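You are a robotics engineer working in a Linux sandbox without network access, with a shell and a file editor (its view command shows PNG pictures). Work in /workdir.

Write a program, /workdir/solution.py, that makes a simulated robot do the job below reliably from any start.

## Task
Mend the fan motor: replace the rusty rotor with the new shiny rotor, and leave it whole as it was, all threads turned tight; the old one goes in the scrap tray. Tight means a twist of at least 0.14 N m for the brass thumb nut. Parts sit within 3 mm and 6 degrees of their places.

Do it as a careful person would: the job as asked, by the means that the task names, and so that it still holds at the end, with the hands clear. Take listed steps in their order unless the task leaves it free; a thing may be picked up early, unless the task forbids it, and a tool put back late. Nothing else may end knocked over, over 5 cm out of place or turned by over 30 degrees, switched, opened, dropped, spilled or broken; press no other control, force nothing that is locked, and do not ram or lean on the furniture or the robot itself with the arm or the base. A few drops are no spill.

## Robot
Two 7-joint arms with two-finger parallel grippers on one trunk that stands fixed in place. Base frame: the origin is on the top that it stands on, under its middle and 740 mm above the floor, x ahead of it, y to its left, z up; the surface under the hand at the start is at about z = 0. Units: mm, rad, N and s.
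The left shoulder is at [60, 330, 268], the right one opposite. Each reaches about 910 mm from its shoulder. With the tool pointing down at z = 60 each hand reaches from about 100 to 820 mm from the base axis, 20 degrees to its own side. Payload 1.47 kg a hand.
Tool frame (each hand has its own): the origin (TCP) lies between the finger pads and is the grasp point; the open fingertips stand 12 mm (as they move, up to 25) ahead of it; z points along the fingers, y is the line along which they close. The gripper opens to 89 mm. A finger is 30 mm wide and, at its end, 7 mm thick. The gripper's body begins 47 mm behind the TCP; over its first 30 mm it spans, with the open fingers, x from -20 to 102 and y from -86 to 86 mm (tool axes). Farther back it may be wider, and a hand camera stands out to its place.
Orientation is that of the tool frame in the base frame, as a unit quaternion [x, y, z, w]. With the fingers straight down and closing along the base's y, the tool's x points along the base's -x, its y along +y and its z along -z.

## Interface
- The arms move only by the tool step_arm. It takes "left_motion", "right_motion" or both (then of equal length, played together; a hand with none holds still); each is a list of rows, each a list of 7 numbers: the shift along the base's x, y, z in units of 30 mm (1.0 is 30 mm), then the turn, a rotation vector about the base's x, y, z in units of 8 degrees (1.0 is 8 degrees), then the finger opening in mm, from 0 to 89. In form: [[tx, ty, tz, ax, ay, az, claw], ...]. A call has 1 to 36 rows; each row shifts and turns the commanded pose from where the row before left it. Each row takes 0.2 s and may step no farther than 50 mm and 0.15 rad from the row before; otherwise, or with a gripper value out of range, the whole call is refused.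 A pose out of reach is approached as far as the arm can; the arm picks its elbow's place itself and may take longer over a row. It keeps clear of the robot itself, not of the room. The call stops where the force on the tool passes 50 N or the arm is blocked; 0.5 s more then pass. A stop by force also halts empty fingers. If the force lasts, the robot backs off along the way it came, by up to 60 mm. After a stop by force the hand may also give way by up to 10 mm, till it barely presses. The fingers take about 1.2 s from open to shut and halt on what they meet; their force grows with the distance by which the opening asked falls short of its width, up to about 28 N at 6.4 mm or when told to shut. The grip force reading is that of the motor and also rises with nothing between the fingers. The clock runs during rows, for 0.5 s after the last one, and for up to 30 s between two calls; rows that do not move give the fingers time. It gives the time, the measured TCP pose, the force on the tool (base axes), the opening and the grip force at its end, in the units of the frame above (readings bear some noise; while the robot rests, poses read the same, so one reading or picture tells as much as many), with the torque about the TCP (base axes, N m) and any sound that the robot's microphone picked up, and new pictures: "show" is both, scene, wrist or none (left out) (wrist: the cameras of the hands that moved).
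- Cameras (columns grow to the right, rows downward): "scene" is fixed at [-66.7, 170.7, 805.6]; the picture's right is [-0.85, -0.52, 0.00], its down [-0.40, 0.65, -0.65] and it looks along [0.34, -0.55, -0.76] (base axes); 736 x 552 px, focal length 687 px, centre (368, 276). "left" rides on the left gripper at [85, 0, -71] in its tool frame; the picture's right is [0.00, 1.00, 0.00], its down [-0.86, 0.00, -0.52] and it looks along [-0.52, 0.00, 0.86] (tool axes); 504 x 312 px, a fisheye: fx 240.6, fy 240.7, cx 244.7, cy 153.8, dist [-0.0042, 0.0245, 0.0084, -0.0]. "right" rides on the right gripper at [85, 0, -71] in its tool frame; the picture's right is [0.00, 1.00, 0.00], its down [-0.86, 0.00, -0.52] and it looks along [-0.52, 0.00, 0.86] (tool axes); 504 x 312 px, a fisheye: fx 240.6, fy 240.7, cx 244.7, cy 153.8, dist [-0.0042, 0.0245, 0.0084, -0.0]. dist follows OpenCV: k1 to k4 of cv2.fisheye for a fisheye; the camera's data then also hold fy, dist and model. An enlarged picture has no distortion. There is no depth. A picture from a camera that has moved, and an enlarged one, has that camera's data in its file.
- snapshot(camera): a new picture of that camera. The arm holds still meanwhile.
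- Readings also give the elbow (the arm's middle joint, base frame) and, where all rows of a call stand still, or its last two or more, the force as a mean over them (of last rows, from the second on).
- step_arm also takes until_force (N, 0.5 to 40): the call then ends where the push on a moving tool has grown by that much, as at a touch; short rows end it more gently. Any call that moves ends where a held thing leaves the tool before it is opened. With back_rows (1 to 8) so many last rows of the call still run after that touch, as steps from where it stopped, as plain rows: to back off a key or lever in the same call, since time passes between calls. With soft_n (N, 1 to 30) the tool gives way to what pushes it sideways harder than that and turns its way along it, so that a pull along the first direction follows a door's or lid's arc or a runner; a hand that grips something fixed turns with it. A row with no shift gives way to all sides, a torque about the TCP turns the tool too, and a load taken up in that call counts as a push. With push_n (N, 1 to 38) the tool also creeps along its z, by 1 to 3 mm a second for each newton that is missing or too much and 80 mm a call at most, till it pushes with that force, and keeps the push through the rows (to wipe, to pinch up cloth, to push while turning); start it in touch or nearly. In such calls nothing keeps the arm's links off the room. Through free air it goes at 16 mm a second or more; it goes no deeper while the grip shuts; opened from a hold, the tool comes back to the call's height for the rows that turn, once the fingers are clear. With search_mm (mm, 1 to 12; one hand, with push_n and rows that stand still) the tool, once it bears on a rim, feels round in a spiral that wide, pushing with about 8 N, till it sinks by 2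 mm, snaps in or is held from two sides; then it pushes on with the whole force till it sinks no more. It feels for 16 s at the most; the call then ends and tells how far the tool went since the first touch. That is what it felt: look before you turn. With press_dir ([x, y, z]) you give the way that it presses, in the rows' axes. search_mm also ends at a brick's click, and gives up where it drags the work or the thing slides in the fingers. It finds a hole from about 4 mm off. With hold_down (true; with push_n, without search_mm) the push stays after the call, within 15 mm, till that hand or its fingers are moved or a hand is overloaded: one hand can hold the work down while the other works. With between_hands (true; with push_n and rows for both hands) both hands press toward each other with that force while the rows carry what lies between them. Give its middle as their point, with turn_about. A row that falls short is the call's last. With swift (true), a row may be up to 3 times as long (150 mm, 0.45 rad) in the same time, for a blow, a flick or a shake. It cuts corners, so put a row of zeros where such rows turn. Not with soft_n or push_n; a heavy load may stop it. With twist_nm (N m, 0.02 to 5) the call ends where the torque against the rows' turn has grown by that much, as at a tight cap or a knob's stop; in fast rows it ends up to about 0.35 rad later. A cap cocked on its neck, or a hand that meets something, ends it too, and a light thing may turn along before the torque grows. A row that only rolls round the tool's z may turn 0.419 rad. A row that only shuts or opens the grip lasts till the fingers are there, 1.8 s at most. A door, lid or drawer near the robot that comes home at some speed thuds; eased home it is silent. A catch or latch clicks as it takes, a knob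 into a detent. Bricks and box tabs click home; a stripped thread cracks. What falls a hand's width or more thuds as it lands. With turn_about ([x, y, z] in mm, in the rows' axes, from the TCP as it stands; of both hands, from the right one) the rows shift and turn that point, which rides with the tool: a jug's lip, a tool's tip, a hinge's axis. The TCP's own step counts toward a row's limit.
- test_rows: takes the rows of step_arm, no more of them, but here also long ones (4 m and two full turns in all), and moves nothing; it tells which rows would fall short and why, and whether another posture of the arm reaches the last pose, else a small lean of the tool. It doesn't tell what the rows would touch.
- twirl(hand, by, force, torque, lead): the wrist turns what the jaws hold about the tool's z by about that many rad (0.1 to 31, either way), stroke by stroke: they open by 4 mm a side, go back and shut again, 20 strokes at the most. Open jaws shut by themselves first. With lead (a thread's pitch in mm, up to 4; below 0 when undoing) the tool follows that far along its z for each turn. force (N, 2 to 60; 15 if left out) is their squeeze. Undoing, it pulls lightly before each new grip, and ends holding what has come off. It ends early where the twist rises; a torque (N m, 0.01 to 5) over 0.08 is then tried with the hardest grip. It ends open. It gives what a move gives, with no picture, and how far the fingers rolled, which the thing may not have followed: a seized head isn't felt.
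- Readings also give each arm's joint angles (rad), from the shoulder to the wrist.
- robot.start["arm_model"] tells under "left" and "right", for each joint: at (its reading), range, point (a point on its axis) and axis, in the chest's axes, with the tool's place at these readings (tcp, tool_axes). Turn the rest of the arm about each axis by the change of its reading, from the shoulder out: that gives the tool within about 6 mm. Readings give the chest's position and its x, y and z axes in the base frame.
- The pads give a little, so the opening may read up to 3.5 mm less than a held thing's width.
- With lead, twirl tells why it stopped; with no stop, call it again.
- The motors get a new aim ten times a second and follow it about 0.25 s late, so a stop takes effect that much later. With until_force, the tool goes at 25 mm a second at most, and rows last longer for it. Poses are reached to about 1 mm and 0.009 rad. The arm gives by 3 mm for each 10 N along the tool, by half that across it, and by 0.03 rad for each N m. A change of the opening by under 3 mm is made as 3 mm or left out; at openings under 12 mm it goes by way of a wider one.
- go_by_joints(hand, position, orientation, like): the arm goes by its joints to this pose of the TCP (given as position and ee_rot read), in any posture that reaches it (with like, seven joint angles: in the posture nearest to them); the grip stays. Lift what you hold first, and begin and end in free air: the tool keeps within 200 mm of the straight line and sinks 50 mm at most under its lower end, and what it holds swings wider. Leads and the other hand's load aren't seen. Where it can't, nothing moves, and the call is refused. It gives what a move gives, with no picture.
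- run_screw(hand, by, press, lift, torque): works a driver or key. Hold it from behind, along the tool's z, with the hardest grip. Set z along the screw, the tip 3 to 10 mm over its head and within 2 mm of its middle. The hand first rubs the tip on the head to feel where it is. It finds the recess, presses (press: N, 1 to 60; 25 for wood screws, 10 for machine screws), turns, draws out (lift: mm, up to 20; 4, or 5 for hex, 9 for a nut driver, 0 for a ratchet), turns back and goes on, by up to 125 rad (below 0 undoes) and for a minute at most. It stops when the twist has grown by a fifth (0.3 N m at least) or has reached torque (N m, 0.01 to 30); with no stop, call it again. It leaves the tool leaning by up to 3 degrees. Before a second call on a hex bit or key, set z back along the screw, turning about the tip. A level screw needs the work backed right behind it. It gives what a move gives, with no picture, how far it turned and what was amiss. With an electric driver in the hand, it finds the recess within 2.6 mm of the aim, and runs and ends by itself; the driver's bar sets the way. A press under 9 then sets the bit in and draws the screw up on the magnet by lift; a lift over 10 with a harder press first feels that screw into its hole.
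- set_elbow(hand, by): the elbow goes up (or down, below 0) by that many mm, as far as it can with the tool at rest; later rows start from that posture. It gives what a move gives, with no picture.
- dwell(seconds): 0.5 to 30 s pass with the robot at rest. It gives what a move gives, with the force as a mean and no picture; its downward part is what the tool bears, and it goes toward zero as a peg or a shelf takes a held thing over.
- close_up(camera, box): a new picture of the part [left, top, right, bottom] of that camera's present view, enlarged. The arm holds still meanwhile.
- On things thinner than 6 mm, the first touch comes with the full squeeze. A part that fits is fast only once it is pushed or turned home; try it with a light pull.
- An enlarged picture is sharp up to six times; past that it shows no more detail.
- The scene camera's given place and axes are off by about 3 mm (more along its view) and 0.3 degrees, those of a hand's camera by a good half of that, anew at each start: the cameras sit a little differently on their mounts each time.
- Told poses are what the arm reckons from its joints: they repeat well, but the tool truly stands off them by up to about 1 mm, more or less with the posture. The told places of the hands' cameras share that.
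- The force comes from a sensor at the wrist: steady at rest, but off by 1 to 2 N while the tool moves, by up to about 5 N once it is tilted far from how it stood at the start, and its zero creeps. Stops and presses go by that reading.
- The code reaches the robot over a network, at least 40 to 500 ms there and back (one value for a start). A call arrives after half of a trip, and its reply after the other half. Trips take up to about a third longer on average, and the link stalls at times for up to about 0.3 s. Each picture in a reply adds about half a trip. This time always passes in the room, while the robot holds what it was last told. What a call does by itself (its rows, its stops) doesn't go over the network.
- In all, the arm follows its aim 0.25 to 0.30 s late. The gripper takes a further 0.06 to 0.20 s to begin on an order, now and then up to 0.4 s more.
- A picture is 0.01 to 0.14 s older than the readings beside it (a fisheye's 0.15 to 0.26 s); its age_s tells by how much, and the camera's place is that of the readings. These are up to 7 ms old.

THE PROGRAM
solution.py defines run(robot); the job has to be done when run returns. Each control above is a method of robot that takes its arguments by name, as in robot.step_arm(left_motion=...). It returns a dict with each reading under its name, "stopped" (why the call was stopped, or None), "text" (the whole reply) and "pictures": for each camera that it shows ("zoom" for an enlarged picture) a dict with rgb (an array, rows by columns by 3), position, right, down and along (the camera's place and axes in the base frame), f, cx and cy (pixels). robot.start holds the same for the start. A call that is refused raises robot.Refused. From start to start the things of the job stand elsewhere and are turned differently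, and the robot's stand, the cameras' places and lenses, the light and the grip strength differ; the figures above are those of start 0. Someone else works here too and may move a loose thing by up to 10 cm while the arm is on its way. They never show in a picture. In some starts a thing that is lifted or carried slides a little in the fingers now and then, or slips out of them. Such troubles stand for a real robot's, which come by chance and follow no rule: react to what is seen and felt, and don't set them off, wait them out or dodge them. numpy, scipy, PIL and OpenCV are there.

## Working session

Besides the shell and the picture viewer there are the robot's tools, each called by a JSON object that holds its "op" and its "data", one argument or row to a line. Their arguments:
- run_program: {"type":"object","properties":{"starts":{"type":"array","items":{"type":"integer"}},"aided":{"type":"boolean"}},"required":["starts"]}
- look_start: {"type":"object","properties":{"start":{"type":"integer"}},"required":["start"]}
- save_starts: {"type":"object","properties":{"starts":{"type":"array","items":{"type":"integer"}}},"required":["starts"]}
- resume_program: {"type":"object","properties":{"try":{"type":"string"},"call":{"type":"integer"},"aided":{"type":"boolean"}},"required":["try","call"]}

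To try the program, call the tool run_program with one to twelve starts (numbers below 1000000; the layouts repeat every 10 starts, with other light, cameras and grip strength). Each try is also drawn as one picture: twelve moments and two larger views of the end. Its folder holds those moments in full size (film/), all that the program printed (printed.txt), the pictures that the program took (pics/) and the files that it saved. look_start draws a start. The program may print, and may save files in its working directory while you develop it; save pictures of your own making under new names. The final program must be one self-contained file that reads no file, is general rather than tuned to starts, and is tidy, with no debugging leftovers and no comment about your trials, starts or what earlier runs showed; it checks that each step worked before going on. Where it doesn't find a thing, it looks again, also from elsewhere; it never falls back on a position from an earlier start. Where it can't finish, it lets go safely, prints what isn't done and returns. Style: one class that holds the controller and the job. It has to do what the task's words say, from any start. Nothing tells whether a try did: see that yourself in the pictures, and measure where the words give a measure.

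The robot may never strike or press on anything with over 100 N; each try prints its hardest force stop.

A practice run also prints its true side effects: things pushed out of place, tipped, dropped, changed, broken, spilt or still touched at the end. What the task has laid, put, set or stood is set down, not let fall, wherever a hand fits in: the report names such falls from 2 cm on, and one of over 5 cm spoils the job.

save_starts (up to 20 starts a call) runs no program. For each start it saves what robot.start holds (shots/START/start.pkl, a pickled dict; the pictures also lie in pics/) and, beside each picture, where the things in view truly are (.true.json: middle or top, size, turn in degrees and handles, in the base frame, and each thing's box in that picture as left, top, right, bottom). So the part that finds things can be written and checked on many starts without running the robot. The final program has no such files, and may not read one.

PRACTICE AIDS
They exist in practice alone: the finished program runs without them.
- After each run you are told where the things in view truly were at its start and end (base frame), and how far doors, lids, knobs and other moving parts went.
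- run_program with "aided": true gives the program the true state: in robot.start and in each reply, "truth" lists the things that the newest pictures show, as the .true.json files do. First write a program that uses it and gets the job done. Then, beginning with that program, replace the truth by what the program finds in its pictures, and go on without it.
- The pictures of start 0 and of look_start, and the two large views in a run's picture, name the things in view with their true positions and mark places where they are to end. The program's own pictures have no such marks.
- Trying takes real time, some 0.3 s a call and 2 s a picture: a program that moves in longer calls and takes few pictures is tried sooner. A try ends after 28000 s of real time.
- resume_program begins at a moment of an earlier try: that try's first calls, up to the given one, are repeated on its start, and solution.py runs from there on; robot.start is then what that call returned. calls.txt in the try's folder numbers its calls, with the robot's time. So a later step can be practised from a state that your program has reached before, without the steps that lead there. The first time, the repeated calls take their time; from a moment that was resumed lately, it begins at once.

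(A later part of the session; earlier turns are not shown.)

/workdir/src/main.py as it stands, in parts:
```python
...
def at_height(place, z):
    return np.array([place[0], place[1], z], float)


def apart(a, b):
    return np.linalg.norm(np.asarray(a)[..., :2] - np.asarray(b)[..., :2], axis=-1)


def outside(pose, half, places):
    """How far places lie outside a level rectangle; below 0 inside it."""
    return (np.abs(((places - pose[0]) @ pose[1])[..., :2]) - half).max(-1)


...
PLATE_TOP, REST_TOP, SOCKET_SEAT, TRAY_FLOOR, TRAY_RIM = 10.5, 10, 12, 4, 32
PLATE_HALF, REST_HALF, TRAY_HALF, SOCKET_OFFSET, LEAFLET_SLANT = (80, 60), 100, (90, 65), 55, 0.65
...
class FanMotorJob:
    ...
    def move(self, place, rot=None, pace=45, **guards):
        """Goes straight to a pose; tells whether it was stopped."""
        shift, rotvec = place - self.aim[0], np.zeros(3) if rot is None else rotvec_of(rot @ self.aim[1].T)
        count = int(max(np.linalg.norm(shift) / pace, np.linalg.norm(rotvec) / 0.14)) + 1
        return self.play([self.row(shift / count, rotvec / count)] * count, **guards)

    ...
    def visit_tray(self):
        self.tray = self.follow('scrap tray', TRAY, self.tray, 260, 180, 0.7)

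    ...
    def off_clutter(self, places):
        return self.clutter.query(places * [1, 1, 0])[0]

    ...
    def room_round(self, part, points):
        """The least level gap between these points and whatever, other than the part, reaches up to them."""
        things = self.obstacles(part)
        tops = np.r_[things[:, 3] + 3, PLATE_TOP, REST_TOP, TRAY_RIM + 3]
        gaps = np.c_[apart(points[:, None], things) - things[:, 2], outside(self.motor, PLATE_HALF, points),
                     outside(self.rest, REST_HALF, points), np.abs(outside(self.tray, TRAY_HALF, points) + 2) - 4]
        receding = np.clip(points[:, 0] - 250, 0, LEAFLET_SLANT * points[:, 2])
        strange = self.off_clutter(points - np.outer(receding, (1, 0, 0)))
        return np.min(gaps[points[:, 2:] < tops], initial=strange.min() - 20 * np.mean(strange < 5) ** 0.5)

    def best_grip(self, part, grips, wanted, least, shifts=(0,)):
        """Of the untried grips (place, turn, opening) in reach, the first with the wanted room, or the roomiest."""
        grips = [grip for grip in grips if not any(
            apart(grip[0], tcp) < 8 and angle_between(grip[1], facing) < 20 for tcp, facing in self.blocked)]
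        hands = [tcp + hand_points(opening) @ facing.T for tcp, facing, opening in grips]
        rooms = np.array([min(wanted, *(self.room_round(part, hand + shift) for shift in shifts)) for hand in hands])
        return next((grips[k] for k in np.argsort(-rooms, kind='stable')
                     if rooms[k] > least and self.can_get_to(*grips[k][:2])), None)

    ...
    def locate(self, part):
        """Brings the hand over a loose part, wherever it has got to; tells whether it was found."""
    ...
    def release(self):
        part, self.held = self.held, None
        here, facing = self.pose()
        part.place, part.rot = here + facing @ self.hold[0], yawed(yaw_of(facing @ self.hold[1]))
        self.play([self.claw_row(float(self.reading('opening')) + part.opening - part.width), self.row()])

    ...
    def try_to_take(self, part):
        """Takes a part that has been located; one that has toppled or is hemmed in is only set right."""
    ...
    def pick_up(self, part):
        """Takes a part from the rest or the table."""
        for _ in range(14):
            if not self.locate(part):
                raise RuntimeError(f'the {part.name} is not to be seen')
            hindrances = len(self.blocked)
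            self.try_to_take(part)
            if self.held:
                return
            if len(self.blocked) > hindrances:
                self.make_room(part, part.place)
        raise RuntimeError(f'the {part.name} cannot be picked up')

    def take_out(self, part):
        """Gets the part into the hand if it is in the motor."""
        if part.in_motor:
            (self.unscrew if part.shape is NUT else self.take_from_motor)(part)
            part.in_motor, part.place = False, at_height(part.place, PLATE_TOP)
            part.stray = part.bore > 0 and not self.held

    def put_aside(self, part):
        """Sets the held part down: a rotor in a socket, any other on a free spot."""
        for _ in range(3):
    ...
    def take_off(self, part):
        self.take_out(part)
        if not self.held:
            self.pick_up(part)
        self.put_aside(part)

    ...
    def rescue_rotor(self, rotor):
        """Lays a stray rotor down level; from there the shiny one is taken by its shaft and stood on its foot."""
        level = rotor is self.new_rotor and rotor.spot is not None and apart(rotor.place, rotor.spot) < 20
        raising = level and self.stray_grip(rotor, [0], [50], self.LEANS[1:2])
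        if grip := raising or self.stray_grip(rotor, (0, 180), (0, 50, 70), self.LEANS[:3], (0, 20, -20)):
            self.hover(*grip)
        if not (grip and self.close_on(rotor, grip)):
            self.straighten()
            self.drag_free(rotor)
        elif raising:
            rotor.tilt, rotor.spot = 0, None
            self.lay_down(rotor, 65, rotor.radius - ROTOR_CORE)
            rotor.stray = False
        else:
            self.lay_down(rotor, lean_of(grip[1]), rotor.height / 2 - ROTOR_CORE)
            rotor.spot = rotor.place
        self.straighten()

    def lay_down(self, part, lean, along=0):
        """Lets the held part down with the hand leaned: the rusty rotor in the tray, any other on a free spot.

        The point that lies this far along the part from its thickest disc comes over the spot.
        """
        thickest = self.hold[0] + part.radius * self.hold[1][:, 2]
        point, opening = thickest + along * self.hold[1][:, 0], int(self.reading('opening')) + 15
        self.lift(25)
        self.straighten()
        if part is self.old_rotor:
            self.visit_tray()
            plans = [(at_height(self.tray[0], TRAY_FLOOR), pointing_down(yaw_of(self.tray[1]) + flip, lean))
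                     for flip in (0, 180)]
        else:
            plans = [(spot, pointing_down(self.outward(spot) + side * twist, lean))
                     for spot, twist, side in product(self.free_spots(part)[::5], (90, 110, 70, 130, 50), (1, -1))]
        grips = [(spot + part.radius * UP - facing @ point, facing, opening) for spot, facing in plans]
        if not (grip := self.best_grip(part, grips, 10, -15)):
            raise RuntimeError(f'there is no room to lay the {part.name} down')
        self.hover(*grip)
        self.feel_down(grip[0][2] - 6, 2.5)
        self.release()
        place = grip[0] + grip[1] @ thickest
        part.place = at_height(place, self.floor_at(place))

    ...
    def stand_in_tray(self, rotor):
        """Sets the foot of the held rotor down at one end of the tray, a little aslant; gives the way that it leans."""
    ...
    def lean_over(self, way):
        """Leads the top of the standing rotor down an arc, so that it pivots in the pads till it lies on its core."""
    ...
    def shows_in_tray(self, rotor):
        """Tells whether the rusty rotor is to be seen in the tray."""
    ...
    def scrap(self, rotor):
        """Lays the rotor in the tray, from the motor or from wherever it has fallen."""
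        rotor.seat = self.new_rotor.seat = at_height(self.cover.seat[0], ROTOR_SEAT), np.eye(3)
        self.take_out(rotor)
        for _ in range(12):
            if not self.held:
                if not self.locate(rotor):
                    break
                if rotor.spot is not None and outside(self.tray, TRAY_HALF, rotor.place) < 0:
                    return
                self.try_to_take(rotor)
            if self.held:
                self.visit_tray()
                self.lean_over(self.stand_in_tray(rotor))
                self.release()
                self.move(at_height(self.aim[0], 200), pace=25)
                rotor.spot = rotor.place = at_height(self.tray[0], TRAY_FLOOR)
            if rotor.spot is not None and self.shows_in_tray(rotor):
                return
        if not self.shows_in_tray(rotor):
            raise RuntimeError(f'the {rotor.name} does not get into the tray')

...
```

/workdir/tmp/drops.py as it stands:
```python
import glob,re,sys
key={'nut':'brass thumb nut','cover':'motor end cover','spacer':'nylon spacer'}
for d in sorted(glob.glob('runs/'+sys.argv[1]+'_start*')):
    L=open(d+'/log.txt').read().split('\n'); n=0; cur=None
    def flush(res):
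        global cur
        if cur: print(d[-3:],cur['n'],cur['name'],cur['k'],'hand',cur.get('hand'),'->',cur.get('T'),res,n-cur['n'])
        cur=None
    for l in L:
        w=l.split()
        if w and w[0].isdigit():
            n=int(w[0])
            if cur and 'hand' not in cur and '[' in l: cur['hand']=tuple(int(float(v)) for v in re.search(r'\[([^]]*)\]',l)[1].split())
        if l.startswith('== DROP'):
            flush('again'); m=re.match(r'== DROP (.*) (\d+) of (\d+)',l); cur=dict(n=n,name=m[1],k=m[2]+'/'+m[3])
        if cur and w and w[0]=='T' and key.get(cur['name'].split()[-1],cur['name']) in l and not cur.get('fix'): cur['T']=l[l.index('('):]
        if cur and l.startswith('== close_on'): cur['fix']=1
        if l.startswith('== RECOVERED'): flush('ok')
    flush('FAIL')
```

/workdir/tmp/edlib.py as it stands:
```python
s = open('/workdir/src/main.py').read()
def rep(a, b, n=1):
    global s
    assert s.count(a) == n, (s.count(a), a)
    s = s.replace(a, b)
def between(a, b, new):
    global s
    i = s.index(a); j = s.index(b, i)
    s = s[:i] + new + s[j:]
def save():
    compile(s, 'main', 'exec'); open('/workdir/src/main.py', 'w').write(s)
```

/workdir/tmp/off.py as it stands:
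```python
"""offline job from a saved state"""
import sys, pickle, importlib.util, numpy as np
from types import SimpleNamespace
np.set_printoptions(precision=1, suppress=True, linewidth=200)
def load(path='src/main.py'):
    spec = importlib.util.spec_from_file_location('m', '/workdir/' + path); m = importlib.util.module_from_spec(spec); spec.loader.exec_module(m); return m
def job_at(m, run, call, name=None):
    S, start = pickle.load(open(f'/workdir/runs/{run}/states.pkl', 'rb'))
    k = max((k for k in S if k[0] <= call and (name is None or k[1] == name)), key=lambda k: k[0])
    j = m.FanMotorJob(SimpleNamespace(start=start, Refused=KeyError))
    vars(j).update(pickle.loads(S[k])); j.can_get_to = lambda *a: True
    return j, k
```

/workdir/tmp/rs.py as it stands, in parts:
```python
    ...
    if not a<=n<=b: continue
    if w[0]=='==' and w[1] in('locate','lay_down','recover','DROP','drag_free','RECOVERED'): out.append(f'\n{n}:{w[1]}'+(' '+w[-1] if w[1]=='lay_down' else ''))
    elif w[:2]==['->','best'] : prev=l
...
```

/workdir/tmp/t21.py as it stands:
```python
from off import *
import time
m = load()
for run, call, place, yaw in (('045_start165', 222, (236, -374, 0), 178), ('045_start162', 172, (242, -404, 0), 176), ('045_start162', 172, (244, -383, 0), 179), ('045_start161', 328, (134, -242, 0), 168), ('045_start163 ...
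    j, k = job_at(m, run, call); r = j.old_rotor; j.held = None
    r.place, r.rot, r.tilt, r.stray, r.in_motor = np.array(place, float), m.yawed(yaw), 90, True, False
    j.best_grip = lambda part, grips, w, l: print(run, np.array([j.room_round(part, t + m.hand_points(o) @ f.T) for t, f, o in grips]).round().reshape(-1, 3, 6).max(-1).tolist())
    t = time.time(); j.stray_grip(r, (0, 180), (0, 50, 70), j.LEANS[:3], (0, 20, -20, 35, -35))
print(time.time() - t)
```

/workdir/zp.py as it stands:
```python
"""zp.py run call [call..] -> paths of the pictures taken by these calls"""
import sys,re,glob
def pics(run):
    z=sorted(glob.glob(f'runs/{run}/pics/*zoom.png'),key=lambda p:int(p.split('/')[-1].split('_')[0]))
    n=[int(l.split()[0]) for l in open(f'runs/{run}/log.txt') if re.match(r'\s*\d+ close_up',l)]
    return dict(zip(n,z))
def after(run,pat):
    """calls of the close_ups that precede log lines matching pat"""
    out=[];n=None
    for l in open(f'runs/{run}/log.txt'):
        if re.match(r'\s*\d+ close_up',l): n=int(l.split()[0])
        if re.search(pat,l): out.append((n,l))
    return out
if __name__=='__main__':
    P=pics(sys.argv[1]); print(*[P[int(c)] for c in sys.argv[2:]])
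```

```bash
cd /workdir/tmp && sed -i 's/(0, 20, -20, 35, -35)/(0, 15, -15, 30, -30)/' t21.py && python t21.py; cat ../src/drop.py ../src/drop2.py; python slips.py 2>&1 | tail -3; sed -n 1,30p slips.py
```

```text
045_start165 [[-7.0, -5.0, -6.0], [-5.0, -8.0, -16.0], [11.0, 5.0, 8.0], [-29.0, -32.0, -30.0], [8.0, 17.0, 18.0]]
045_start162 [[-6.0, -0.0, -5.0], [-8.0, -0.0, -6.0], [-4.0, 7.0, -4.0], [-23.0, -21.0, -18.0], [-3.0, -3.0, -2.0]]
045_start162 [[-20.0, -2.0, -8.0], [-30.0, -6.0, -8.0], [-4.0, -1.0, -8.0], [-37.0, -27.0, -21.0], [-3.0, -3.0, -2.0]]
045_start161 [[-23.0, -38.0, -38.0], [-9.0, -15.0, -13.0], [-35.0, -65.0, -64.0], [-5.0, -3.0, -5.0], [-35.0, -65.0, -64.0]]
045_start163 [[-28.0, -48.0, -49.0], [-31.0, -60.0, -65.0], [-15.0, -20.0, -25.0], [-32.0, -60.0, -66.0], [-4.0, -6.0, -10.0]]
045_start164 [[7.0, -4.0, -2.0], [-34.0, -16.0, -7.0], [-1.0, -3.0, -4.0], [-34.0, -42.0, -31.0], [-3.0, -4.0, -4.0]]
0.21707892417907715

# ---- practice only: opens the fingers on the way, to exercise the recovery
import random as _random
_swing0 = FanMotorJob.swing
_DROPS = {}
def _swing(self, place):
    part = self.held
    if part is not None and not part.stray and apart(place, self.aim[0]) > 60:
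        key = (part.name, _PHASE[0])
        rng = _random.Random(repr((key, round(self.robot.start['pictures']['scene']['position'][0], 1), self.robot.n)))
        if key not in _DROPS and rng.random() < _P.get(part.name.split()[-1], 0):
            _DROPS[key] = 1
            way = place - self.aim[0]; n = int(np.linalg.norm(way) / 45) + 1
            rot = rotvec_of(pointing_down(self.outward(place)) @ self.aim[1].T)
            k = rng.randint(1, n)
            rows = [self.row(way / n, rot / n * min(1, 0.14 * n / max(np.linalg.norm(rot), 1e-6))) for _ in range(min(k + 2, n))] + [self.row()] * 2
            rows = [r[:6] + [0 if i < k else part.width + 10] for i, r in enumerate(rows)]
            _w('== DROP', part.name, k, 'of', n)
            self.robot.step_arm(**{self.hand + '_motion': rows})
            self.note(self.robot.step_arm(**{self.hand + '_motion': [self.claw_row(0)]}))
    return _swing0(self, place)
FanMotorJob.swing = _swing
_PHASE = [None]
_persist0 = FanMotorJob.persist
def _persist(self, step, part):
    _PHASE[0] = getattr(step, '__name__', '') + str(self.robot.n)
    n = len(_DROPS); _persist0(self, step, part)
    if len(_DROPS) > n: _w('== RECOVERED', part.name)
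FanMotorJob.persist = _persist
_print0 = print
def print(*a, **k):
    if 'slipped out' not in str(a[0]) or 'file' in k: _print0(*a, **k)
_P = {'nut': 0.5, 'cover': 0.4, 'spacer': 0.6, 'rotor': 0.7}
_P = {'rotor': 1.0}
def _again(self, rotor):
    if not _AGAIN:
        _AGAIN.append(1)
        if self.locate(rotor) and (grip := self.stray_grip(rotor, (0, 180), (0, 50, 70), self.LEANS[:3])):
            self.hover(*grip)
            if self.close_on(rotor, grip):
                self.lift(25); self.straighten(); self.travel(self.motor[0])
                rotor.stray, rotor.spot, rotor.width = False, None, float(self.reading('opening'))
                try: self.travel(self.tray[0])
                finally: rotor.width = 7.8
    self.scrap(rotor)
_AGAIN = []
def _run(self):
    try:
        self.survey(); self.calibrate(); self.study_rest(); self.plan_spots()
        for part in (*self.nuts, self.cover, self.spacer): self.persist(self.take_off, part)
        try:
            self.persist(self.scrap, self.old_rotor)
            for k in range(3):
                _AGAIN.clear(); self.persist(partial(_again, self), self.old_rotor)
        except RuntimeError as e:
            print(e); self.let_go()
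        self.persist(self.put_on, self.new_rotor)
    except self.troubles as e: print(e)
    self.let_go()
    self.travel(self.shoulder() + [-150, 0, 0], 420) if 0 else None
FanMotorJob.run = _run
0
import glob,re
tot=0
for d in sorted(glob.glob('runs/0*_start*')):
    try: L=open(d+'/log.txt').read().split('\n')
    except: continue
    if not any(l.startswith('== survey') for l in L): continue
    tot+=1
    last=None; part=None; prev=None; g=None
    for l in L:
        if l.startswith('== close_on'): part=' '.join(l.split()[2:4])[:12]
        m=re.match(r'\s+(\d+) (\w+) t([\d.]+) r\d+ (\[[^]]*\])',l)
        if 'close_on => True' in l and prev: g=prev
        if m:
            if 'left the tool' in l: print(d[5:],m[1],part,m[2],'from',prev[4],'to',m[4],'dt %.1f'%(float(m[3])-float(g[3])) if g else '')
            prev=m
print(tot)
```

```bash
cd /workdir/tmp && cat > e88.py <<'E'
from edlib import *
rep("self.LEANS[:3], (0, 20, -20)):", "self.LEANS[:3], (0, 15, -15, 30, -30)):")
save()
E
python e88.py && cd .. && sed -e 's/for k in range(3):/for k in range(5):/' -e '/self.persist(self.put_on, self.new_rotor)/d' src/drop2.py > src/drop3.py && (cat src/main.py src/dev.py; sed 's/k = rng.randint(1, n)/k = rng.randint(1, n * 2 \/\/ 3 + 1)/' src/drop.py; cat src/drop3.py) > solution.py && python -m py_compile solution.py; awk 'length>120' src/main.py
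```

```text
(no output)
```

{"op": "run_program", "data": {
  "starts": [160,161,162,163,164,165,166,167,168,169],
  "aided": true
}}

```text
start 160: the program ran to its end; ended at 636 s after 437 calls; force stops 0; side effects: scrap tray tipped; scrap tray was pushed out of place; scrap tray was dropped, not set down; picture: runs/049_start160/film.png
truly, at the start (base frame, mm): fan motor body middle [207.0, -288.0, 63.0], turned -92.0 degrees; shiny rotor middle [272.0, -86.0, 75.0], turned -88.0 degrees; motor end cover middle [207.0, -288.0, 111.0], turned -92.0 degrees; brass thumb nut middle [209.0, -241.0, 122.0], turned -92.0 degrees; brass thumb nut middle [206.0, -336.0, 122.0], turned -92.0 degrees; rusty rotor middle [207.0, -288.0, 103.0], turned -92.0 degrees; scrap tray top [231.0, -563.0, 4.0], turned -109.0 degrees; motor parts rest middle [215.0, -34.0, 15.0], turned -88.0 degrees; scrap tray middle [231.0, -563.0, 16.0], turned -109.0 degrees; fan motor leaflet middle [473.0, -287.0, 133.0], turned -84.0 degrees; blue work t-shirt middle [464.0, 145.0, 43.0], its own corners (two of the hem, then the upper outer ends) [[587.0, 86.0, 2.0], [471.0, 148.0, 1.0], [486.0, 278.0, 1.0], [481.0, 35.0, 1.0]], the middle of its top edge [345.0, 170.0, 4.0], 14% lying open
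truly, at the end (base frame, mm): fan motor body middle [208.0, -288.0, 63.0], turned -93.0 degrees; shiny rotor middle [272.0, -86.0, 75.0], turned -88.0 degrees; nylon spacer middle [159.0, -111.0, 18.0], turned -43.0 degrees; motor end cover middle [191.0, -31.0, 31.0], turned -41.0 degrees; brass thumb nut middle [270.0, 111.0, 8.0], turned -119.0 degrees; brass thumb nut middle [339.0, -610.0, 8.0], turned -63.0 degrees; rusty rotor middle [186.0, -533.0, 22.0], turned -149.0 degrees; scrap tray top [242.0, -396.0, 65.0], turned -9.0 degrees; scrap tray middle [241.0, -408.0, 65.0], turned -9.0 degrees; fan motor leaflet middle [473.0, -287.0, 133.0], turned -84.0 degrees; blue work t-shirt middle [464.0, 145.0, 43.0], its own corners (two of the hem, then the upper outer ends) [[587.0, 86.0, 2.0], [471.0, 148.0, 1.0], [486.0, 278.0, 1.0], [481.0, 35.0, 1.0]], the middle of its top edge [345.0, 170.0, 4.0], 14% lying open
the scrap tray is not to be seen
calls 437 t 636.2 real 1247

start 161: the program ran to its end; ended at 664 s after 383 calls; force stops 0; side effects: scrap tray was pushed out of place; picture: runs/049_start161/film.png
truly, at the start (base frame, mm): fan motor body middle [190.0, -61.0, 63.0], turned -91.0 degrees; shiny rotor middle [203.0, 101.0, 75.0], turned -85.0 degrees; motor end cover middle [190.0, -61.0, 111.0], turned -91.0 degrees; brass thumb nut middle [191.0, -13.0, 122.0], turned -91.0 degrees; brass thumb nut middle [188.0, -109.0, 122.0], turned -91.0 degrees; rusty rotor middle [190.0, -61.0, 103.0], turned -91.0 degrees; scrap tray top [250.0, -376.0, 4.0], turned -84.0 degrees; fan motor leaflet middle [422.0, -18.0, 133.0], turned -80.0 degrees; scrap tray middle [250.0, -376.0, 16.0], turned -84.0 degrees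; motor parts rest middle [143.0, 151.0, 15.0], turned -85.0 degrees
truly, at the end (base frame, mm): 
the scrap tray is not to be seen
calls 383 t 664.1 real 1229

start 162: the program ran to its end; ended at 969 s after 525 calls; force stops 0; side effects: fm rotor old was dropped, not set down; picture: runs/049_start162/film.png
truly, at the start (base frame, mm): fan motor body middle [261.0, -281.0, 63.0], turned -86.0 degrees; shiny rotor middle [268.0, -54.0, 75.0], turned -76.0 degrees; motor end cover middle [261.0, -281.0, 111.0], turned -86.0 degrees; brass thumb nut middle [258.0, -234.0, 122.0], turned -86.0 degrees; brass thumb nut middle [265.0, -329.0, 122.0], turned -86.0 degrees; rusty rotor middle [261.0, -281.0, 103.0], turned -86.0 degrees; scrap tray top [269.0, -518.0, 4.0], turned -81.0 degrees; fan motor leaflet middle [465.0, -229.0, 133.0], turned -82.0 degrees; blue work t-shirt middle [457.0, 137.0, 43.0], its own corners (two of the hem, then the upper outer ends) [[582.0, 83.0, 2.0], [463.0, 140.0, 1.0], [474.0, 271.0, 1.0], [478.0, 27.0, 1.0]], the middle of its top edge [338.0, 157.0, 4.0], 14% lying open; scrap tray middle [269.0, -518.0, 16.0], turned -81.0 degrees; motor parts rest middle [201.0, -15.0, 15.0], turned -76.0 degrees
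truly, at the end (base frame, mm): fan motor body middle [261.0, -281.0, 63.0], turned -86.0 degrees; shiny rotor middle [268.0, -54.0, 75.0], turned -76.0 degrees; motor end cover middle [170.0, -70.0, 31.0], turned -38.0 degrees; brass thumb nut middle [95.0, -558.0, 8.0], turned 24.0 degrees; brass thumb nut middle [391.0, -560.0, 8.0], turned 164.0 degrees; rusty rotor middle [292.0, -528.0, 26.0], turned 7.0 degrees; scrap tray top [275.0, -532.0, 4.0], turned -83.0 degrees; scrap tray middle [275.0, -532.0, 16.0], turned -83.0 degrees; fan motor leaflet middle [465.0, -229.0, 133.0], turned -82.0 degrees; blue work t-shirt middle [457.0, 137.0, 43.0], its own corners (two of the hem, then the upper outer ends) [[582.0, 83.0, 2.0], [463.0, 140.0, 1.0], [474.0, 271.0, 1.0], [478.0, 27.0, 1.0]], the middle of its top edge [338.0, 157.0, 4.0], 14% lying open
calls 525 t 969.0 real 1727

start 163: the program ran to its end; ended at 596 s after 339 calls; force stops 0; side effects: fm rotor old was dropped, not set down; picture: runs/049_start163/film.png
truly, at the start (base frame, mm): fan motor body middle [185.0, -146.0, 63.0], turned -70.0 degrees; shiny rotor middle [251.0, 100.0, 75.0], turned -87.0 degrees; motor end cover middle [185.0, -146.0, 111.0], turned -70.0 degrees; brass thumb nut middle [168.0, -101.0, 122.0], turned -70.0 degrees; brass thumb nut middle [201.0, -191.0, 122.0], turned -70.0 degrees; rusty rotor middle [185.0, -146.0, 103.0], turned -70.0 degrees; scrap tray top [192.0, -399.0, 4.0], turned -89.0 degrees; fan motor leaflet middle [430.0, -140.0, 133.0], turned -96.0 degrees; scrap tray middle [192.0, -399.0, 16.0], turned -89.0 degrees; blue work t-shirt middle [481.0, 287.0, 43.0], its own corners (two of the hem, then the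 upper outer ends) [[596.0, 214.0, 2.0], [487.0, 289.0, 1.0], [518.0, 417.0, 1.0], [485.0, 175.0, 1.0]], the middle of its top edge [366.0, 325.0, 4.0], 14% lying open; motor parts rest middle [192.0, 152.0, 15.0], turned -87.0 degrees
truly, at the end (base frame, mm): fan motor body middle [184.0, -147.0, 63.0], turned -70.0 degrees; shiny rotor middle [251.0, 100.0, 75.0], turned -87.0 degrees; nylon spacer middle [202.0, 0.0, 8.0], turned -123.0 degrees; motor end cover middle [362.0, -459.0, 21.0], turned -154.0 degrees; brass thumb nut middle [250.0, 10.0, 8.0], turned 91.0 degrees; brass thumb nut middle [161.0, 1.0, 8.0], turned -177.0 degrees; rusty rotor middle [309.0, -372.0, 22.0], turned 32.0 degrees; scrap tray top [197.0, -402.0, 4.0], turned -89.0 degrees; scrap tray middle [197.0, -402.0, 16.0], turned -89.0 degrees; fan motor leaflet middle [430.0, -140.0, 133.0], turned -96.0 degrees; blue work t-shirt middle [481.0, 287.0, 43.0], its own corners (two of the hem, then the upper outer ends) [[596.0, 214.0, 2.0], [487.0, 289.0, 1.0], [518.0, 417.0, 1.0], [485.0, 175.0, 1.0]], the middle of its top edge [366.0, 325.0, 4.0], 14% lying open
the scrap tray is not to be seen
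calls 339 t 596.3 real 1173

start 164: the program ran to its end; ended at 643 s after 433 calls; force stops 0; side effects: none; picture: runs/049_start164/film.png
truly, at the start (base frame, mm): fan motor body middle [219.0, 93.0, 63.0], turned -84.0 degrees; shiny rotor middle [286.0, 328.0, 75.0], turned -94.0 degrees; motor end cover middle [219.0, 93.0, 111.0], turned -84.0 degrees; brass thumb nut middle [214.0, 141.0, 122.0], turned -84.0 degrees; brass thumb nut middle [225.0, 45.0, 122.0], turned -84.0 degrees; rusty rotor middle [219.0, 93.0, 103.0], turned -84.0 degrees; scrap tray top [186.0, -169.0, 4.0], turned -93.0 degrees; fan motor leaflet middle [451.0, 85.0, 133.0], turned -94.0 degrees; scrap tray middle [186.0, -169.0, 16.0], turned -93.0 degrees; motor parts rest middle [235.0, 387.0, 15.0], turned -94.0 degrees
truly, at the end (base frame, mm): fan motor body middle [219.0, 93.0, 63.0], turned -83.0 degrees; shiny rotor middle [286.0, 328.0, 75.0], turned -94.0 degrees; nylon spacer middle [169.0, 610.0, 8.0], turned 41.0 degrees; motor end cover middle [278.0, 579.0, 21.0], turned 22.0 degrees; brass thumb nut middle [210.0, 659.0, 8.0], turned -28.0 degrees; brass thumb nut middle [350.0, 660.0, 8.0], turned -33.0 degrees; rusty rotor middle [164.0, -160.0, 30.0], turned -112.0 degrees; scrap tray top [185.0, -174.0, 4.0], turned -93.0 degrees; scrap tray middle [185.0, -174.0, 16.0], turned -93.0 degrees; fan motor leaflet middle [451.0, 85.0, 133.0], turned -94.0 degrees
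there is no room to lay the rusty rotor down
calls 410 t 643.1 real 1283

start 165: the program ran to its end; ended at 751 s after 428 calls; force stops 0; side effects: scrap tray was pushed out of place; fm rotor old was dropped, not set down; picture: runs/049_start165/film.png
truly, at the start (base frame, mm): fan motor body middle [210.0, -261.0, 63.0], turned -92.0 degrees; shiny rotor middle [257.0, -70.0, 75.0], turned -70.0 degrees; motor end cover middle [210.0, -261.0, 111.0], turned -92.0 degrees; brass thumb nut middle [212.0, -213.0, 122.0], turned -92.0 degrees; brass thumb nut middle [209.0, -309.0, 122.0], turned -92.0 degrees; rusty rotor middle [210.0, -261.0, 103.0], turned -92.0 degrees; scrap tray top [253.0, -564.0, 4.0], turned -86.0 degrees; scrap tray middle [253.0, -564.0, 16.0], turned -86.0 degrees; fan motor leaflet middle [485.0, -229.0, 133.0], turned -87.0 degrees; motor parts rest middle [186.0, -37.0, 15.0], turned -70.0 degrees; blue work t-shirt middle [443.0, 166.0, 43.0], its own corners (two of the hem, then the upper outer ends) [[568.0, 113.0, 2.0], [449.0, 169.0, 1.0], [458.0, 300.0, 1.0], [466.0, 56.0, 1.0]], the middle of its top edge [323.0, 185.0, 4.0], 14% lying open
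truly, at the end (base frame, mm): fan motor body middle [210.0, -262.0, 63.0], turned -91.0 degrees; shiny rotor middle [257.0, -70.0, 75.0], turned -70.0 degrees; nylon spacer middle [171.0, 21.0, 18.0], turned -87.0 degrees; motor end cover middle [150.0, -71.0, 31.0], turned -45.0 degrees; brass thumb nut middle [310.0, 10.0, 8.0], turned -168.0 degrees; brass thumb nut middle [290.0, 81.0, 8.0], turned -131.0 degrees; rusty rotor middle [269.0, -576.0, 22.0], turned 40.0 degrees; scrap tray top [199.0, -666.0, 4.0], turned -140.0 degrees; scrap tray middle [199.0, -666.0, 16.0], turned -140.0 degrees; blue work t-shirt middle [443.0, 166.0, 43.0], its own corners (two of the hem, then the upper outer ends) [[568.0, 113.0, 2.0], [449.0, 169.0, 1.0], [458.0, 300.0, 1.0], [466.0, 56.0, 1.0]], the middle of its top edge [323.0, 185.0, 4.0], 14% lying open; fan motor leaflet middle [485.0, -229.0, 133.0], turned -87.0 degrees
the scrap tray is not to be seen
calls 428 t 751.0 real 1424

start 166: the program ran to its end; ended at 1168 s after 617 calls; force stops 0; side effects: fm rotor old was dropped, not set down; picture: runs/049_start166/film.png
truly, at the start (base frame, mm): fan motor body middle [252.0, -264.0, 63.0], turned -78.0 degrees; shiny rotor middle [240.0, -85.0, 75.0], turned -90.0 degrees; motor end cover middle [252.0, -264.0, 111.0], turned -78.0 degrees; brass thumb nut middle [242.0, -217.0, 122.0], turned -78.0 degrees; brass thumb nut middle [262.0, -311.0, 122.0], turned -78.0 degrees; rusty rotor middle [252.0, -264.0, 103.0], turned -78.0 degrees; scrap tray top [281.0, -554.0, 4.0], turned -91.0 degrees; blue work t-shirt middle [462.0, 152.0, 43.0], its own corners (two of the hem, then the upper outer ends) [[586.0, 96.0,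 2.0], [468.0, 155.0, 1.0], [480.0, 285.0, 1.0], [482.0, 42.0, 1.0]], the middle of its top edge [343.0, 174.0, 4.0], 14% lying open; fan motor leaflet middle [456.0, -293.0, 133.0], turned -88.0 degrees; scrap tray middle [281.0, -554.0, 16.0], turned -91.0 degrees; motor parts rest middle [185.0, -30.0, 15.0], turned -90.0 degrees
truly, at the end (base frame, mm): fan motor body middle [252.0, -264.0, 63.0], turned -78.0 degrees; shiny rotor middle [240.0, -85.0, 75.0], turned -90.0 degrees; nylon spacer middle [200.0, -9.0, 18.0], turned 28.0 degrees; motor end cover middle [140.0, -81.0, 31.0], turned -40.0 degrees; brass thumb nut middle [320.0, 0.0, 8.0], turned -166.0 degrees; brass thumb nut middle [190.0, 40.0, 18.0], turned -142.0 degrees; rusty rotor middle [282.0, -618.0, 26.0], turned -137.0 degrees; scrap tray top [281.0, -576.0, 4.0], turned -94.0 degrees; scrap tray middle [281.0, -576.0, 16.0], turned -94.0 degrees; fan motor leaflet middle [472.0, -291.0, 133.0], turned -85.0 degrees; blue work t-shirt middle [462.0, 152.0, 43.0], its own corners (two of the hem, then the upper outer ends) [[586.0, 96.0, 2.0], [468.0, 155.0, 1.0], [480.0, 285.0, 1.0], [482.0, 42.0, 1.0]], the middle of its top edge [343.0, 174.0, 4.0], 14% lying open
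the scrap tray is not to be seen
calls 617 t 1167.5 real 2075

start 167: the program ran to its end; ended at 943 s after 542 calls; force stops 0; side effects: fm rotor old was dropped, not set down; picture: runs/049_start167/film.png
truly, at the start (base frame, mm): fan motor body middle [205.0, -322.0, 63.0], turned -78.0 degrees; shiny rotor middle [229.0, -110.0, 75.0], turned -87.0 degrees; motor end cover middle [205.0, -322.0, 111.0], turned -78.0 degrees; brass thumb nut middle [194.0, -275.0, 122.0], turned -78.0 degrees; brass thumb nut middle [215.0, -368.0, 122.0], turned -78.0 degrees; rusty rotor middle [205.0, -322.0, 103.0], turned -78.0 degrees; scrap tray top [202.0, -551.0, 4.0], turned -66.0 degrees; blue work t-shirt middle [473.0, 119.0, 43.0], its own corners (two of the hem, then the upper outer ends) [[592.0, 53.0, 2.0], [479.0, 121.0, 1.0], [501.0, 250.0, 1.0], [484.0, 7.0, 1.0]], the middle of its top edge [355.0, 150.0, 4.0], 14% lying open; fan motor leaflet middle [470.0, -298.0, 133.0], turned -73.0 degrees; motor parts rest middle [171.0, -57.0, 15.0], turned -87.0 degrees; scrap tray middle [202.0, -551.0, 16.0], turned -66.0 degrees
truly, at the end (base frame, mm): fan motor body middle [204.0, -322.0, 63.0], turned -78.0 degrees; shiny rotor middle [229.0, -110.0, 75.0], turned -87.0 degrees; nylon spacer middle [180.0, -40.0, 18.0], turned 31.0 degrees; motor end cover middle [330.0, -479.0, 21.0], turned -110.0 degrees; brass thumb nut middle [270.0, 90.0, 8.0], turned -100.0 degrees; brass thumb nut middle [300.0, 10.0, 8.0], turned -121.0 degrees; rusty rotor middle [176.0, -581.0, 26.0], turned 24.0 degrees; scrap tray top [209.0, -567.0, 4.0], turned -66.0 degrees; scrap tray middle [209.0, -567.0, 16.0], turned -66.0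 degrees; fan motor leaflet middle [470.0, -298.0, 133.0], turned -73.0 degrees; blue work t-shirt middle [473.0, 119.0, 43.0], its own corners (two of the hem, then the upper outer ends) [[592.0, 53.0, 2.0], [479.0, 121.0, 1.0], [501.0, 250.0, 1.0], [484.0, 7.0, 1.0]], the middle of its top edge [355.0, 150.0, 4.0], 14% lying open
calls 542 t 943.0 real 1726

start 168: the program ran to its end; ended at 1153 s after 566 calls; force stops 0; side effects: fm rotor old was dropped, not set down; picture: runs/049_start168/film.png
truly, at the start (base frame, mm): fan motor body middle [232.0, -304.0, 63.0], turned -104.0 degrees; shiny rotor middle [263.0, -70.0, 75.0], turned -77.0 degrees; motor end cover middle [232.0, -304.0, 111.0], turned -104.0 degrees; brass thumb nut middle [243.0, -257.0, 122.0], turned -104.0 degrees; brass thumb nut middle [220.0, -350.0, 122.0], turned -104.0 degrees; rusty rotor middle [232.0, -304.0, 103.0], turned -104.0 degrees; scrap tray top [231.0, -517.0, 4.0], turned -87.0 degrees; fan motor leaflet middle [470.0, -291.0, 133.0], turned -81.0 degrees; blue work t-shirt middle [458.0, 139.0, 43.0], its own corners (two of the hem, then the upper outer ends) [[583.0, 84.0, 2.0], [464.0, 141.0, 1.0], [475.0, 272.0, 1.0], [480.0, 29.0, 1.0]], the middle of its top edge [338.0, 158.0, 4.0], 14% lying open; scrap tray middle [231.0, -517.0, 16.0], turned -87.0 degrees; motor parts rest middle [197.0, -28.0, 15.0], turned -77.0 degrees
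truly, at the end (base frame, mm): fan motor body middle [232.0, -304.0, 63.0], turned -104.0 degrees; shiny rotor middle [263.0, -70.0, 75.0], turned -77.0 degrees; nylon spacer middle [180.0, 30.0, 18.0], turned -39.0 degrees; motor end cover middle [160.0, -70.0, 31.0], turned -43.0 degrees; brass thumb nut middle [351.0, -609.0, 8.0], turned 131.0 degrees; brass thumb nut middle [220.0, -660.0, 8.0], turned 139.0 degrees; rusty rotor middle [245.0, -517.0, 26.0], turned -4.0 degrees; scrap tray top [246.0, -516.0, 4.0], turned -94.0 degrees; scrap tray middle [246.0, -516.0, 16.0], turned -94.0 degrees; fan motor leaflet middle [470.0, -291.0, 133.0], turned -81.0 degrees; blue work t-shirt middle [458.0, 139.0, 43.0], its own corners (two of the hem, then the upper outer ends) [[583.0, 84.0, 2.0], [464.0, 141.0, 1.0], [475.0, 272.0, 1.0], [480.0, 29.0, 1.0]], the middle of its top edge [338.0, 158.0, 4.0], 14% lying open
calls 566 t 1153.0 real 2038

start 169: the program ran to its end; ended at 484 s after 265 calls; force stops 0; side effects: none; picture: runs/049_start169/film.png
truly, at the start (base frame, mm): fan motor body middle [226.0, 43.0, 63.0], turned -112.0 degrees; shiny rotor middle [277.0, 247.0, 75.0], turned -92.0 degrees; motor end cover middle [226.0, 43.0, 111.0], turned -112.0 degrees; brass thumb nut middle [245.0, 88.0, 122.0], turned -112.0 degrees; brass thumb nut middle [208.0, -1.0, 122.0], turned -112.0 degrees; rusty rotor middle [226.0, 43.0, 103.0], turned -112.0 degrees; scrap tray top [169.0, -186.0, 4.0], turned -90.0 degrees; fan motor leaflet middle [459.0, 43.0, 133.0], turned -99.0 degrees; motor parts rest middle [224.0, 305.0, 15.0], turned -92.0 degrees
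truly, at the end (base frame, mm): fan motor body middle [226.0, 43.0, 63.0], turned -113.0 degrees; shiny rotor middle [277.0, 247.0, 75.0], turned -92.0 degrees; nylon spacer middle [221.0, 580.0, 8.0], turned 5.0 degrees; motor end cover middle [300.0, 510.0, 21.0], turned -12.0 degrees; brass thumb nut middle [161.0, 610.0, 8.0], turned -49.0 degrees; brass thumb nut middle [270.0, 620.0, 8.0], turned -51.0 degrees; rusty rotor middle [176.0, -220.0, 22.0], turned -165.0 degrees; scrap tray top [169.0, -189.0, 4.0], turned -91.0 degrees; scrap tray middle [169.0, -189.0, 16.0], turned -91.0 degrees; fan motor leaflet middle [459.0, 43.0, 133.0], turned -99.0 degrees
the scrap tray is not to be seen
calls 248 t 483.5 real 995
```

```bash
cd /workdir && python tmp/drops.py 049 | cut -c1-100; for s in 163 166 169; do echo "### $s"; tail -32 runs/049_start$s/log.txt | grep -v "go_b\|step" | cut -c1-200 | tail -14; done
```

```text
160 155 rusty rotor 4/7 hand (229, -523, 280) -> (192,-585,26,161,90) ok 69
160 239 rusty rotor 1/7 hand (214, -409, 281) -> (139,-830,22,-25,90) FAIL 198
161 262 rusty rotor 6/8 hand (249, -375, 279) -> (243,-404,26,-175,90) ok 57
161 334 rusty rotor 3/8 hand (226, -259, 280) -> (234,-269,22,97,90) FAIL 49
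162 164 rusty rotor 1/6 hand (264, -399, 279) -> (229,-495,23,24,101) ok 89
162 268 rusty rotor 3/6 hand (261, -478, 280) -> (277,-580,26,87,90) ok 51
162 354 rusty rotor 5/6 hand (265, -523, 280) -> (248,-562,26,46,90) ok 50
162 419 rusty rotor 3/6 hand (264, -485, 280) -> (232,-599,32,129,77) ok 55
162 489 rusty rotor 5/6 hand (274, -533, 279) -> (280,-553,26,-127,90) ok 35
163 164 rusty rotor 5/6 hand (191, -399, 280) -> (167,-478,33,-146,74) ok 97
163 276 rusty rotor 5/6 hand (197, -401, 280) -> (157,-459,32,-145,79) FAIL 63
164 156 rusty rotor 5/6 hand (186, -170, 279) -> (160,-258,36,-72,69) ok 207
165 163 rusty rotor 1/7 hand (228, -389, 279) -> (237,-441,28,-153,77) ok 49
165 227 rusty rotor 4/7 hand (246, -520, 280) -> (269,-605,26,55,90) ok 51
165 293 rusty rotor 5/7 hand (256, -564, 280) -> (286,-584,30,-100,81) ok 35
165 343 rusty rotor 1/7 hand (230, -390, 280) -> (236,-521,22,98,90) FAIL 85
166 160 rusty rotor 2/7 hand (269, -427, 279) -> (263,-465,34,-150,63) ok 35
166 210 rusty rotor 2/7 hand (269, -433, 280) -> (211,-459,22,94,90) ok 51
166 277 rusty rotor 4/7 hand (277, -519, 280) -> (128,-407,22,103,90) ok 73
166 365 rusty rotor 5/7 hand (281, -561, 280) -> (261,-538,26,-144,90) ok 50
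166 431 rusty rotor 5/7 hand (281, -560, 279) -> (264,-534,26,-148,90) ok 51
166 497 rusty rotor 1/7 hand (262, -390, 280) -> (326,-459,28,112,78) FAIL 120
167 156 rusty rotor 3/6 hand (203, -513, 280) -> (191,-547,26,169,90) ok 35
167 206 rusty rotor 5/6 hand (201, -551, 279) -> (194,-601,29,48,83) ok 51
167 271 rusty rotor 1/6 hand (204, -438, 280) -> (34,-487,22,-12,90) ok 79
167 364 rusty rotor 3/6 hand (205, -523, 280) -> (240,-423,22,96,90) ok 50
167 429 rusty rotor 5/6 hand (204, -562, 280) -> (239,-627,29,111,84) ok 50
167 493 rusty rotor 2/6 hand (204, -485, 279) -> (98,-457,22,-126,90) ok 48
168 149 rusty rotor 3/5 hand (230, -516, 280) -> (215,-546,26,170,90) ok 35
168 199 rusty rotor 3/5 hand (229, -523, 279) -> (251,-536,30,76,82) ok 35
168 249 rusty rotor 1/5 hand (229, -435, 279) -> (224,-593,23,89,104) ok 73
168 337 rusty rotor 3/5 hand (228, -523, 280) -> (250,-547,30,-128,83) ok 35
168 387 rusty rotor 4/5 hand (229, -523, 279) -> (205,-524,26,-149,90) ok 50
168 452 rusty rotor 1/5 hand (229, -436, 280) -> (286,-498,26,166,90) ok 113
169 159 rusty rotor 2/6 hand (186, -110, 280) -> (134,-81,22,-88,90) FAIL 89
### 163
        T rusty rotor (239,-423,289,-93,103)
        T rusty rotor (239,-422,289,-94,103)
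   332 close_up [159, 0, 332, 173]
      -> fit arr28 [ 197.42 -400.98    0.  ] yaw90.8/tilt0.0 => ([ 193.96 -399.68    0.  ] yaw89.0/tilt0.0 [ 0.4   2.71 -0.09  0.   -0.   -0.  ] 0.07)
   333 snapshot 
      -> search arr28 [ 197.42 -400.98    0.  ] 150 => ([ 161.42 -304.98    0.  ] yaw48.0/tilt0.0 0.44)
== let_go
        T rusty rotor (239,-422,149,-94,103)
        T rusty rotor (241,-424,83,-95,103)
== release
        T motor end cover (362,-459,21,-154,0)
        T rusty rotor (330,-359,22,32,90)
        T rusty rotor (309,-372,22,32,90)
== let_go
### 166
      -> search arr28 [ 281.53 -574.43    0.  ] 150 => ([ 281.53 -582.43    0.  ] yaw88.0/tilt0.0 0.60)
      -> fit arr28 [ 281.53 -582.43    0.  ] yaw88.0/tilt0.0 => ([ 281.29 -576.37    0.  ] yaw85.8/tilt0.0 [ 0.76  0.04 -0.13 -0.    0.   -0.  ] 0.50)
        T rusty rotor (305,-603,263,-139,96)
   610 close_up [157, 0, 331, 174]
      -> fit arr28 [ 281.29 -576.37    0.  ] yaw85.8/tilt0.0 => ([ 280.27 -575.43    0.  ] yaw86.2/tilt0.0 [ 0.76  0.04 -0.13 -0.    0.   -0.  ] 0.32)
   611 snapshot 
      -> search arr28 [ 281.29 -576.37    0.  ] 150 => ([ 285.29 -576.37    0.  ] yaw84.0/tilt0.0 0.47)
== let_go
        T rusty rotor (305,-603,122,-139,96)
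        T rusty rotor (305,-603,44,-139,96)
        T scrap tray (281,-576,16,-94,0)
== release
        T rusty rotor (282,-618,26,-137,90)
== let_go
### 169
   238 snapshot 
      -> search arr28 [ 168.32 -186.55    0.  ] 150 => ([172.32 -90.55   0.  ] yaw168.0/tilt0.0 0.37)
        T rusty rotor (175,-217,273,-161,113)
        T rusty rotor (174,-217,273,-161,113)
   241 close_up [160, 0, 333, 173]
      -> fit arr28 [ 168.32 -186.55    0.  ] yaw90.3/tilt0.0 => ([ 168.81 -188.83    0.  ] yaw89.4/tilt0.0 [-1.16 -0.51  3.06 -0.   -0.    0.  ] 0.36)
   242 snapshot 
      -> search arr28 [ 168.32 -186.55    0.  ] 150 => ([ 144.32 -214.55    0.  ] yaw168.0/tilt0.0 0.40)
== let_go
        T rusty rotor (174,-217,133,-161,113)
        T rusty rotor (175,-217,29,-163,110)
== release
        T rusty rotor (176,-220,22,-165,103)
== let_go
```

```bash
cd /workdir && for a in "162 489 530" "167 493 545" "168 452 570" "160 239 440" "161 334 390" "165 343 430" "164 156 410"; do set -- $a; echo "#### $1"; python tmp/rs.py 049_start$1 $2 $3 | tr '\n' ' ' | sed -E 's/[0-9]*:locate//g; s/drag_free/D/g; s/[0-9]+:stray-\[[^]]*\][0-9.]+ /-/g' | cut -c1-1300; echo; done
```

```text
#### 162
 489:DROP Troto(266,-572,26,-127,90) Troto(280,-553,26,-127,90)  491:recover   497:stray+[259 -538 4]0.95 t90 y-37 sgrip([265 -542 39] yaw-37/tilt0 59) Troto(280,-554,26,-127,90) close+  505:lay_down 23.50 touch@39 Troto(274,-530,26,7,90) Troto(265,-531,26,7,90) Troto(292,-528,26,7,90)  524:RECOVERED 

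#### 167
 493:DROP Troto(98,-457,22,-126,90)  495:recover   --515:stray+[116 -471 0]0.91 t90 y143 sgrip([118 -473 39] yaw-37/tilt25 59) close+  523:lay_down 23.50 touch@43 Troto(207,-566,26,-155,90) Troto(201,-570,26,-156,90) Troto(176,-581,26,24,90)  541:RECOVERED 

#### 168
 452:DROP Troto(286,-499,27,163,89) Troto(286,-498,26,166,90)  454:recover   --476:stray+[279 -520 4]0.89 t80 y75 sgrip([307 -453 41] yaw87/tilt38 26) touch@65 Troto(287,-498,26,165,90) Ttray(246,-517,16,-94,0) close- Ttray(246,-517,16,-95,0)  487:D touch@72 Troto(284,-497,26,165,90) Troto(271,-499,32,14,79) Troto(278,-496,26,-15,90) Ttray(246,-516,16,-94,0)   498:stray+[270 -516 4]0.93 t90 y74 sgrip([298 -449 41] yaw87/tilt38 26) touch@57 Troto(261,-492,26,-18,90) Troto(260,-492,26,-18,90) close- Ttray(246,-516,16,-95,0)  509:D touch@70 Troto(243,-492,29,-20,84) Troto(244,-491,26,-27,90) Ttray(246,-516,16,-94,0)   --534:stray+[232 -509 4]0.92 t90 y62 sgrip([236 -503 39] yaw62/tilt0 59) close+  542:lay_down 23.50 touch@39 Troto(245,-517,26,-4,90)  565:RECOVERED 

#### 160
 239:DROP Troto(231,-873,22,-35,90) Troto(139,-830,22,-25,90)  241:recover   ----------------------------398:stray+[130 -848 0]0.94 t80 y65 sgrip([162 -779 35] yaw64/tilt0 26) close+  406:lay_down 23.50 Troto(138,-830,42,-21,85) touch@49 Troto(193,-525,27,-138,79) Troto(204,-523,22,-149,90) Troto(186,-533,22,-149,90) 

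#### 161
 334:DROP Troto(234,-269,22,97,90)  336:recover   342:stray+[209 -270 0]0.92 t80 y369 x sgrip([212 -270 39] yaw8/tilt25 59) Troto(234,-267,22,98,90) Ttray(252,-377,16,-82,0) close+  351:lay_down 23.50 Ttray(252,-377,38,-82,1) touch@50 

#### 165
 343:DROP Troto(236,-521,22,98,90)  345:recover   --365:stray+[213 -523 4]0.85 t90 y6 sgrip([270 -517 39] yaw6/tilt0 26) touch@49 Troto(236,-521,22,99,91) Troto(235,-524,22,96,90) Ttray(271,-631,16,-82,0) close-  376:D   386:stray+[211 -527 4]0.83 t80 y3 sgrip([218 -527 39] yaw2/tilt0 59) Troto(235,-525,22,93,90) Ttray(263,-635,16,-87,0) close+  394:lay_down 23.50 Ttray(263,-634,37,-87,1) touch@39 Troto(269,-576,22,40,90) Ttray(198,-666,16,-140,0) Ttray(199,-666,16,-140,0) 

#### 164
 156:DROP Troto(160,-258,36,-72,69)  158:recover   ------------------------------------- 363:RECOVERED   367:stray+[163 -233 0]0.86 t90 y256   370:stray+[163 -234 4]0.86 t90 y256  371:D xxxxx touch@74 Ttray(186,-174,16,-93,0)   389:stray+[165 -234 4]0.86 t90 y256 sgrip([161 -230 42] yaw69/tilt28 59) Troto(159,-258,36,-73,69) Ttray(185,-174,16,-93,0) Troto(159,-259,36,-74,69) close+  397:lay_down 23.50 touch@70 Troto(165,-175,44,-50,100) Troto(164,-160,30,-112,82) 
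```

```bash
cd /workdir/tmp && cat > e89.py <<'E'
from edlib import *
between("        tops = np.r_[things[:, 3] + 3", "    def best_grip(", '''        tops = np.r_[things[:, 3] + 3, PLATE_TOP, REST_TOP]
        gaps = np.c_[apart(points[:, None], things) - things[:, 2], outside(self.motor, PLATE_HALF, points),
                     outside(self.rest, REST_HALF, points)]
        beyond_rim = outside(self.tray, TRAY_HALF, points[points[:, 2] < TRAY_RIM + 3])
        rim = max(beyond_rim.min(initial=np.inf), -beyond_rim.max(initial=-np.inf) - 3)
        receding = np.clip(points[:, 0] - 250, 0, LEAFLET_SLANT * points[:, 2])
        strange = self.off_clutter(points - np.outer(receding, (1, 0, 0)))
        return min(gaps[points[:, 2:] < tops].min(), rim, strange.min() - 20 * np.mean(strange < 5) ** 0.5)

''')
rep("""        if part is self.old_rotor:
            self.visit_tray()
""", """        if part is self.old_rotor:
""")
between("""            if not self.held:
                if not self.locate(rotor):""", "        if not self.shows_in_tray(rotor):", '''            if self.held:
                self.visit_tray()
                self.lean_over(self.stand_in_tray(rotor))
                self.release()
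                self.move(at_height(self.aim[0], 200), pace=25)
                rotor.spot = rotor.place = at_height(self.tray[0], TRAY_FLOOR)
            laid = rotor.spot is not None
            if self.shows_in_tray(rotor) and laid:
                return
            if not self.locate(rotor):
                break
            if laid and outside(self.tray, TRAY_HALF, rotor.place) < 0:
                return
            self.try_to_take(rotor)
''')
save()
E
python e89.py && python t21.py && cd .. && (cat src/main.py src/dev.py; sed 's/k = rng.randint(1, n)/k = rng.randint(1, n \/\/ 2)/' src/drop.py; sed 's/range(5)/range(3)/' src/drop3.py) > solution.py && python -m py_compile solution.py; awk 'length>120' src/main.py; python zp.py 049_start169 241 | xargs -I{} cp {} tmp/m.png
```

```text
045_start165 [[-7.0, -5.0, -6.0], [-5.0, -8.0, -16.0], [11.0, 5.0, 8.0], [-29.0, -32.0, -30.0], [10.0, 17.0, 18.0]]
045_start162 [[-13.0, -0.0, -5.0], [-14.0, -0.0, -6.0], [-23.0, 7.0, -4.0], [-23.0, -21.0, -18.0], [-48.0, -9.0, -2.0]]
045_start162 [[-20.0, -2.0, -8.0], [-30.0, -6.0, -8.0], [-28.0, -1.0, -8.0], [-37.0, -27.0, -21.0], [-41.0, -13.0, -9.0]]
045_start161 [[-23.0, -38.0, -38.0], [-9.0, -15.0, -13.0], [-35.0, -65.0, -64.0], [-5.0, -3.0, -5.0], [-35.0, -65.0, -64.0]]
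045_start163 [[-28.0, -48.0, -49.0], [-31.0, -60.0, -65.0], [-16.0, -25.0, -27.0], [-32.0, -60.0, -66.0], [-16.0, -12.0, -14.0]]
045_start164 [[9.0, -15.0, -14.0], [-34.0, -28.0, -32.0], [-17.0, -16.0, -16.0], [-34.0, -42.0, -33.0], [-12.0, -17.0, -16.0]]
0.21848654747009277
```

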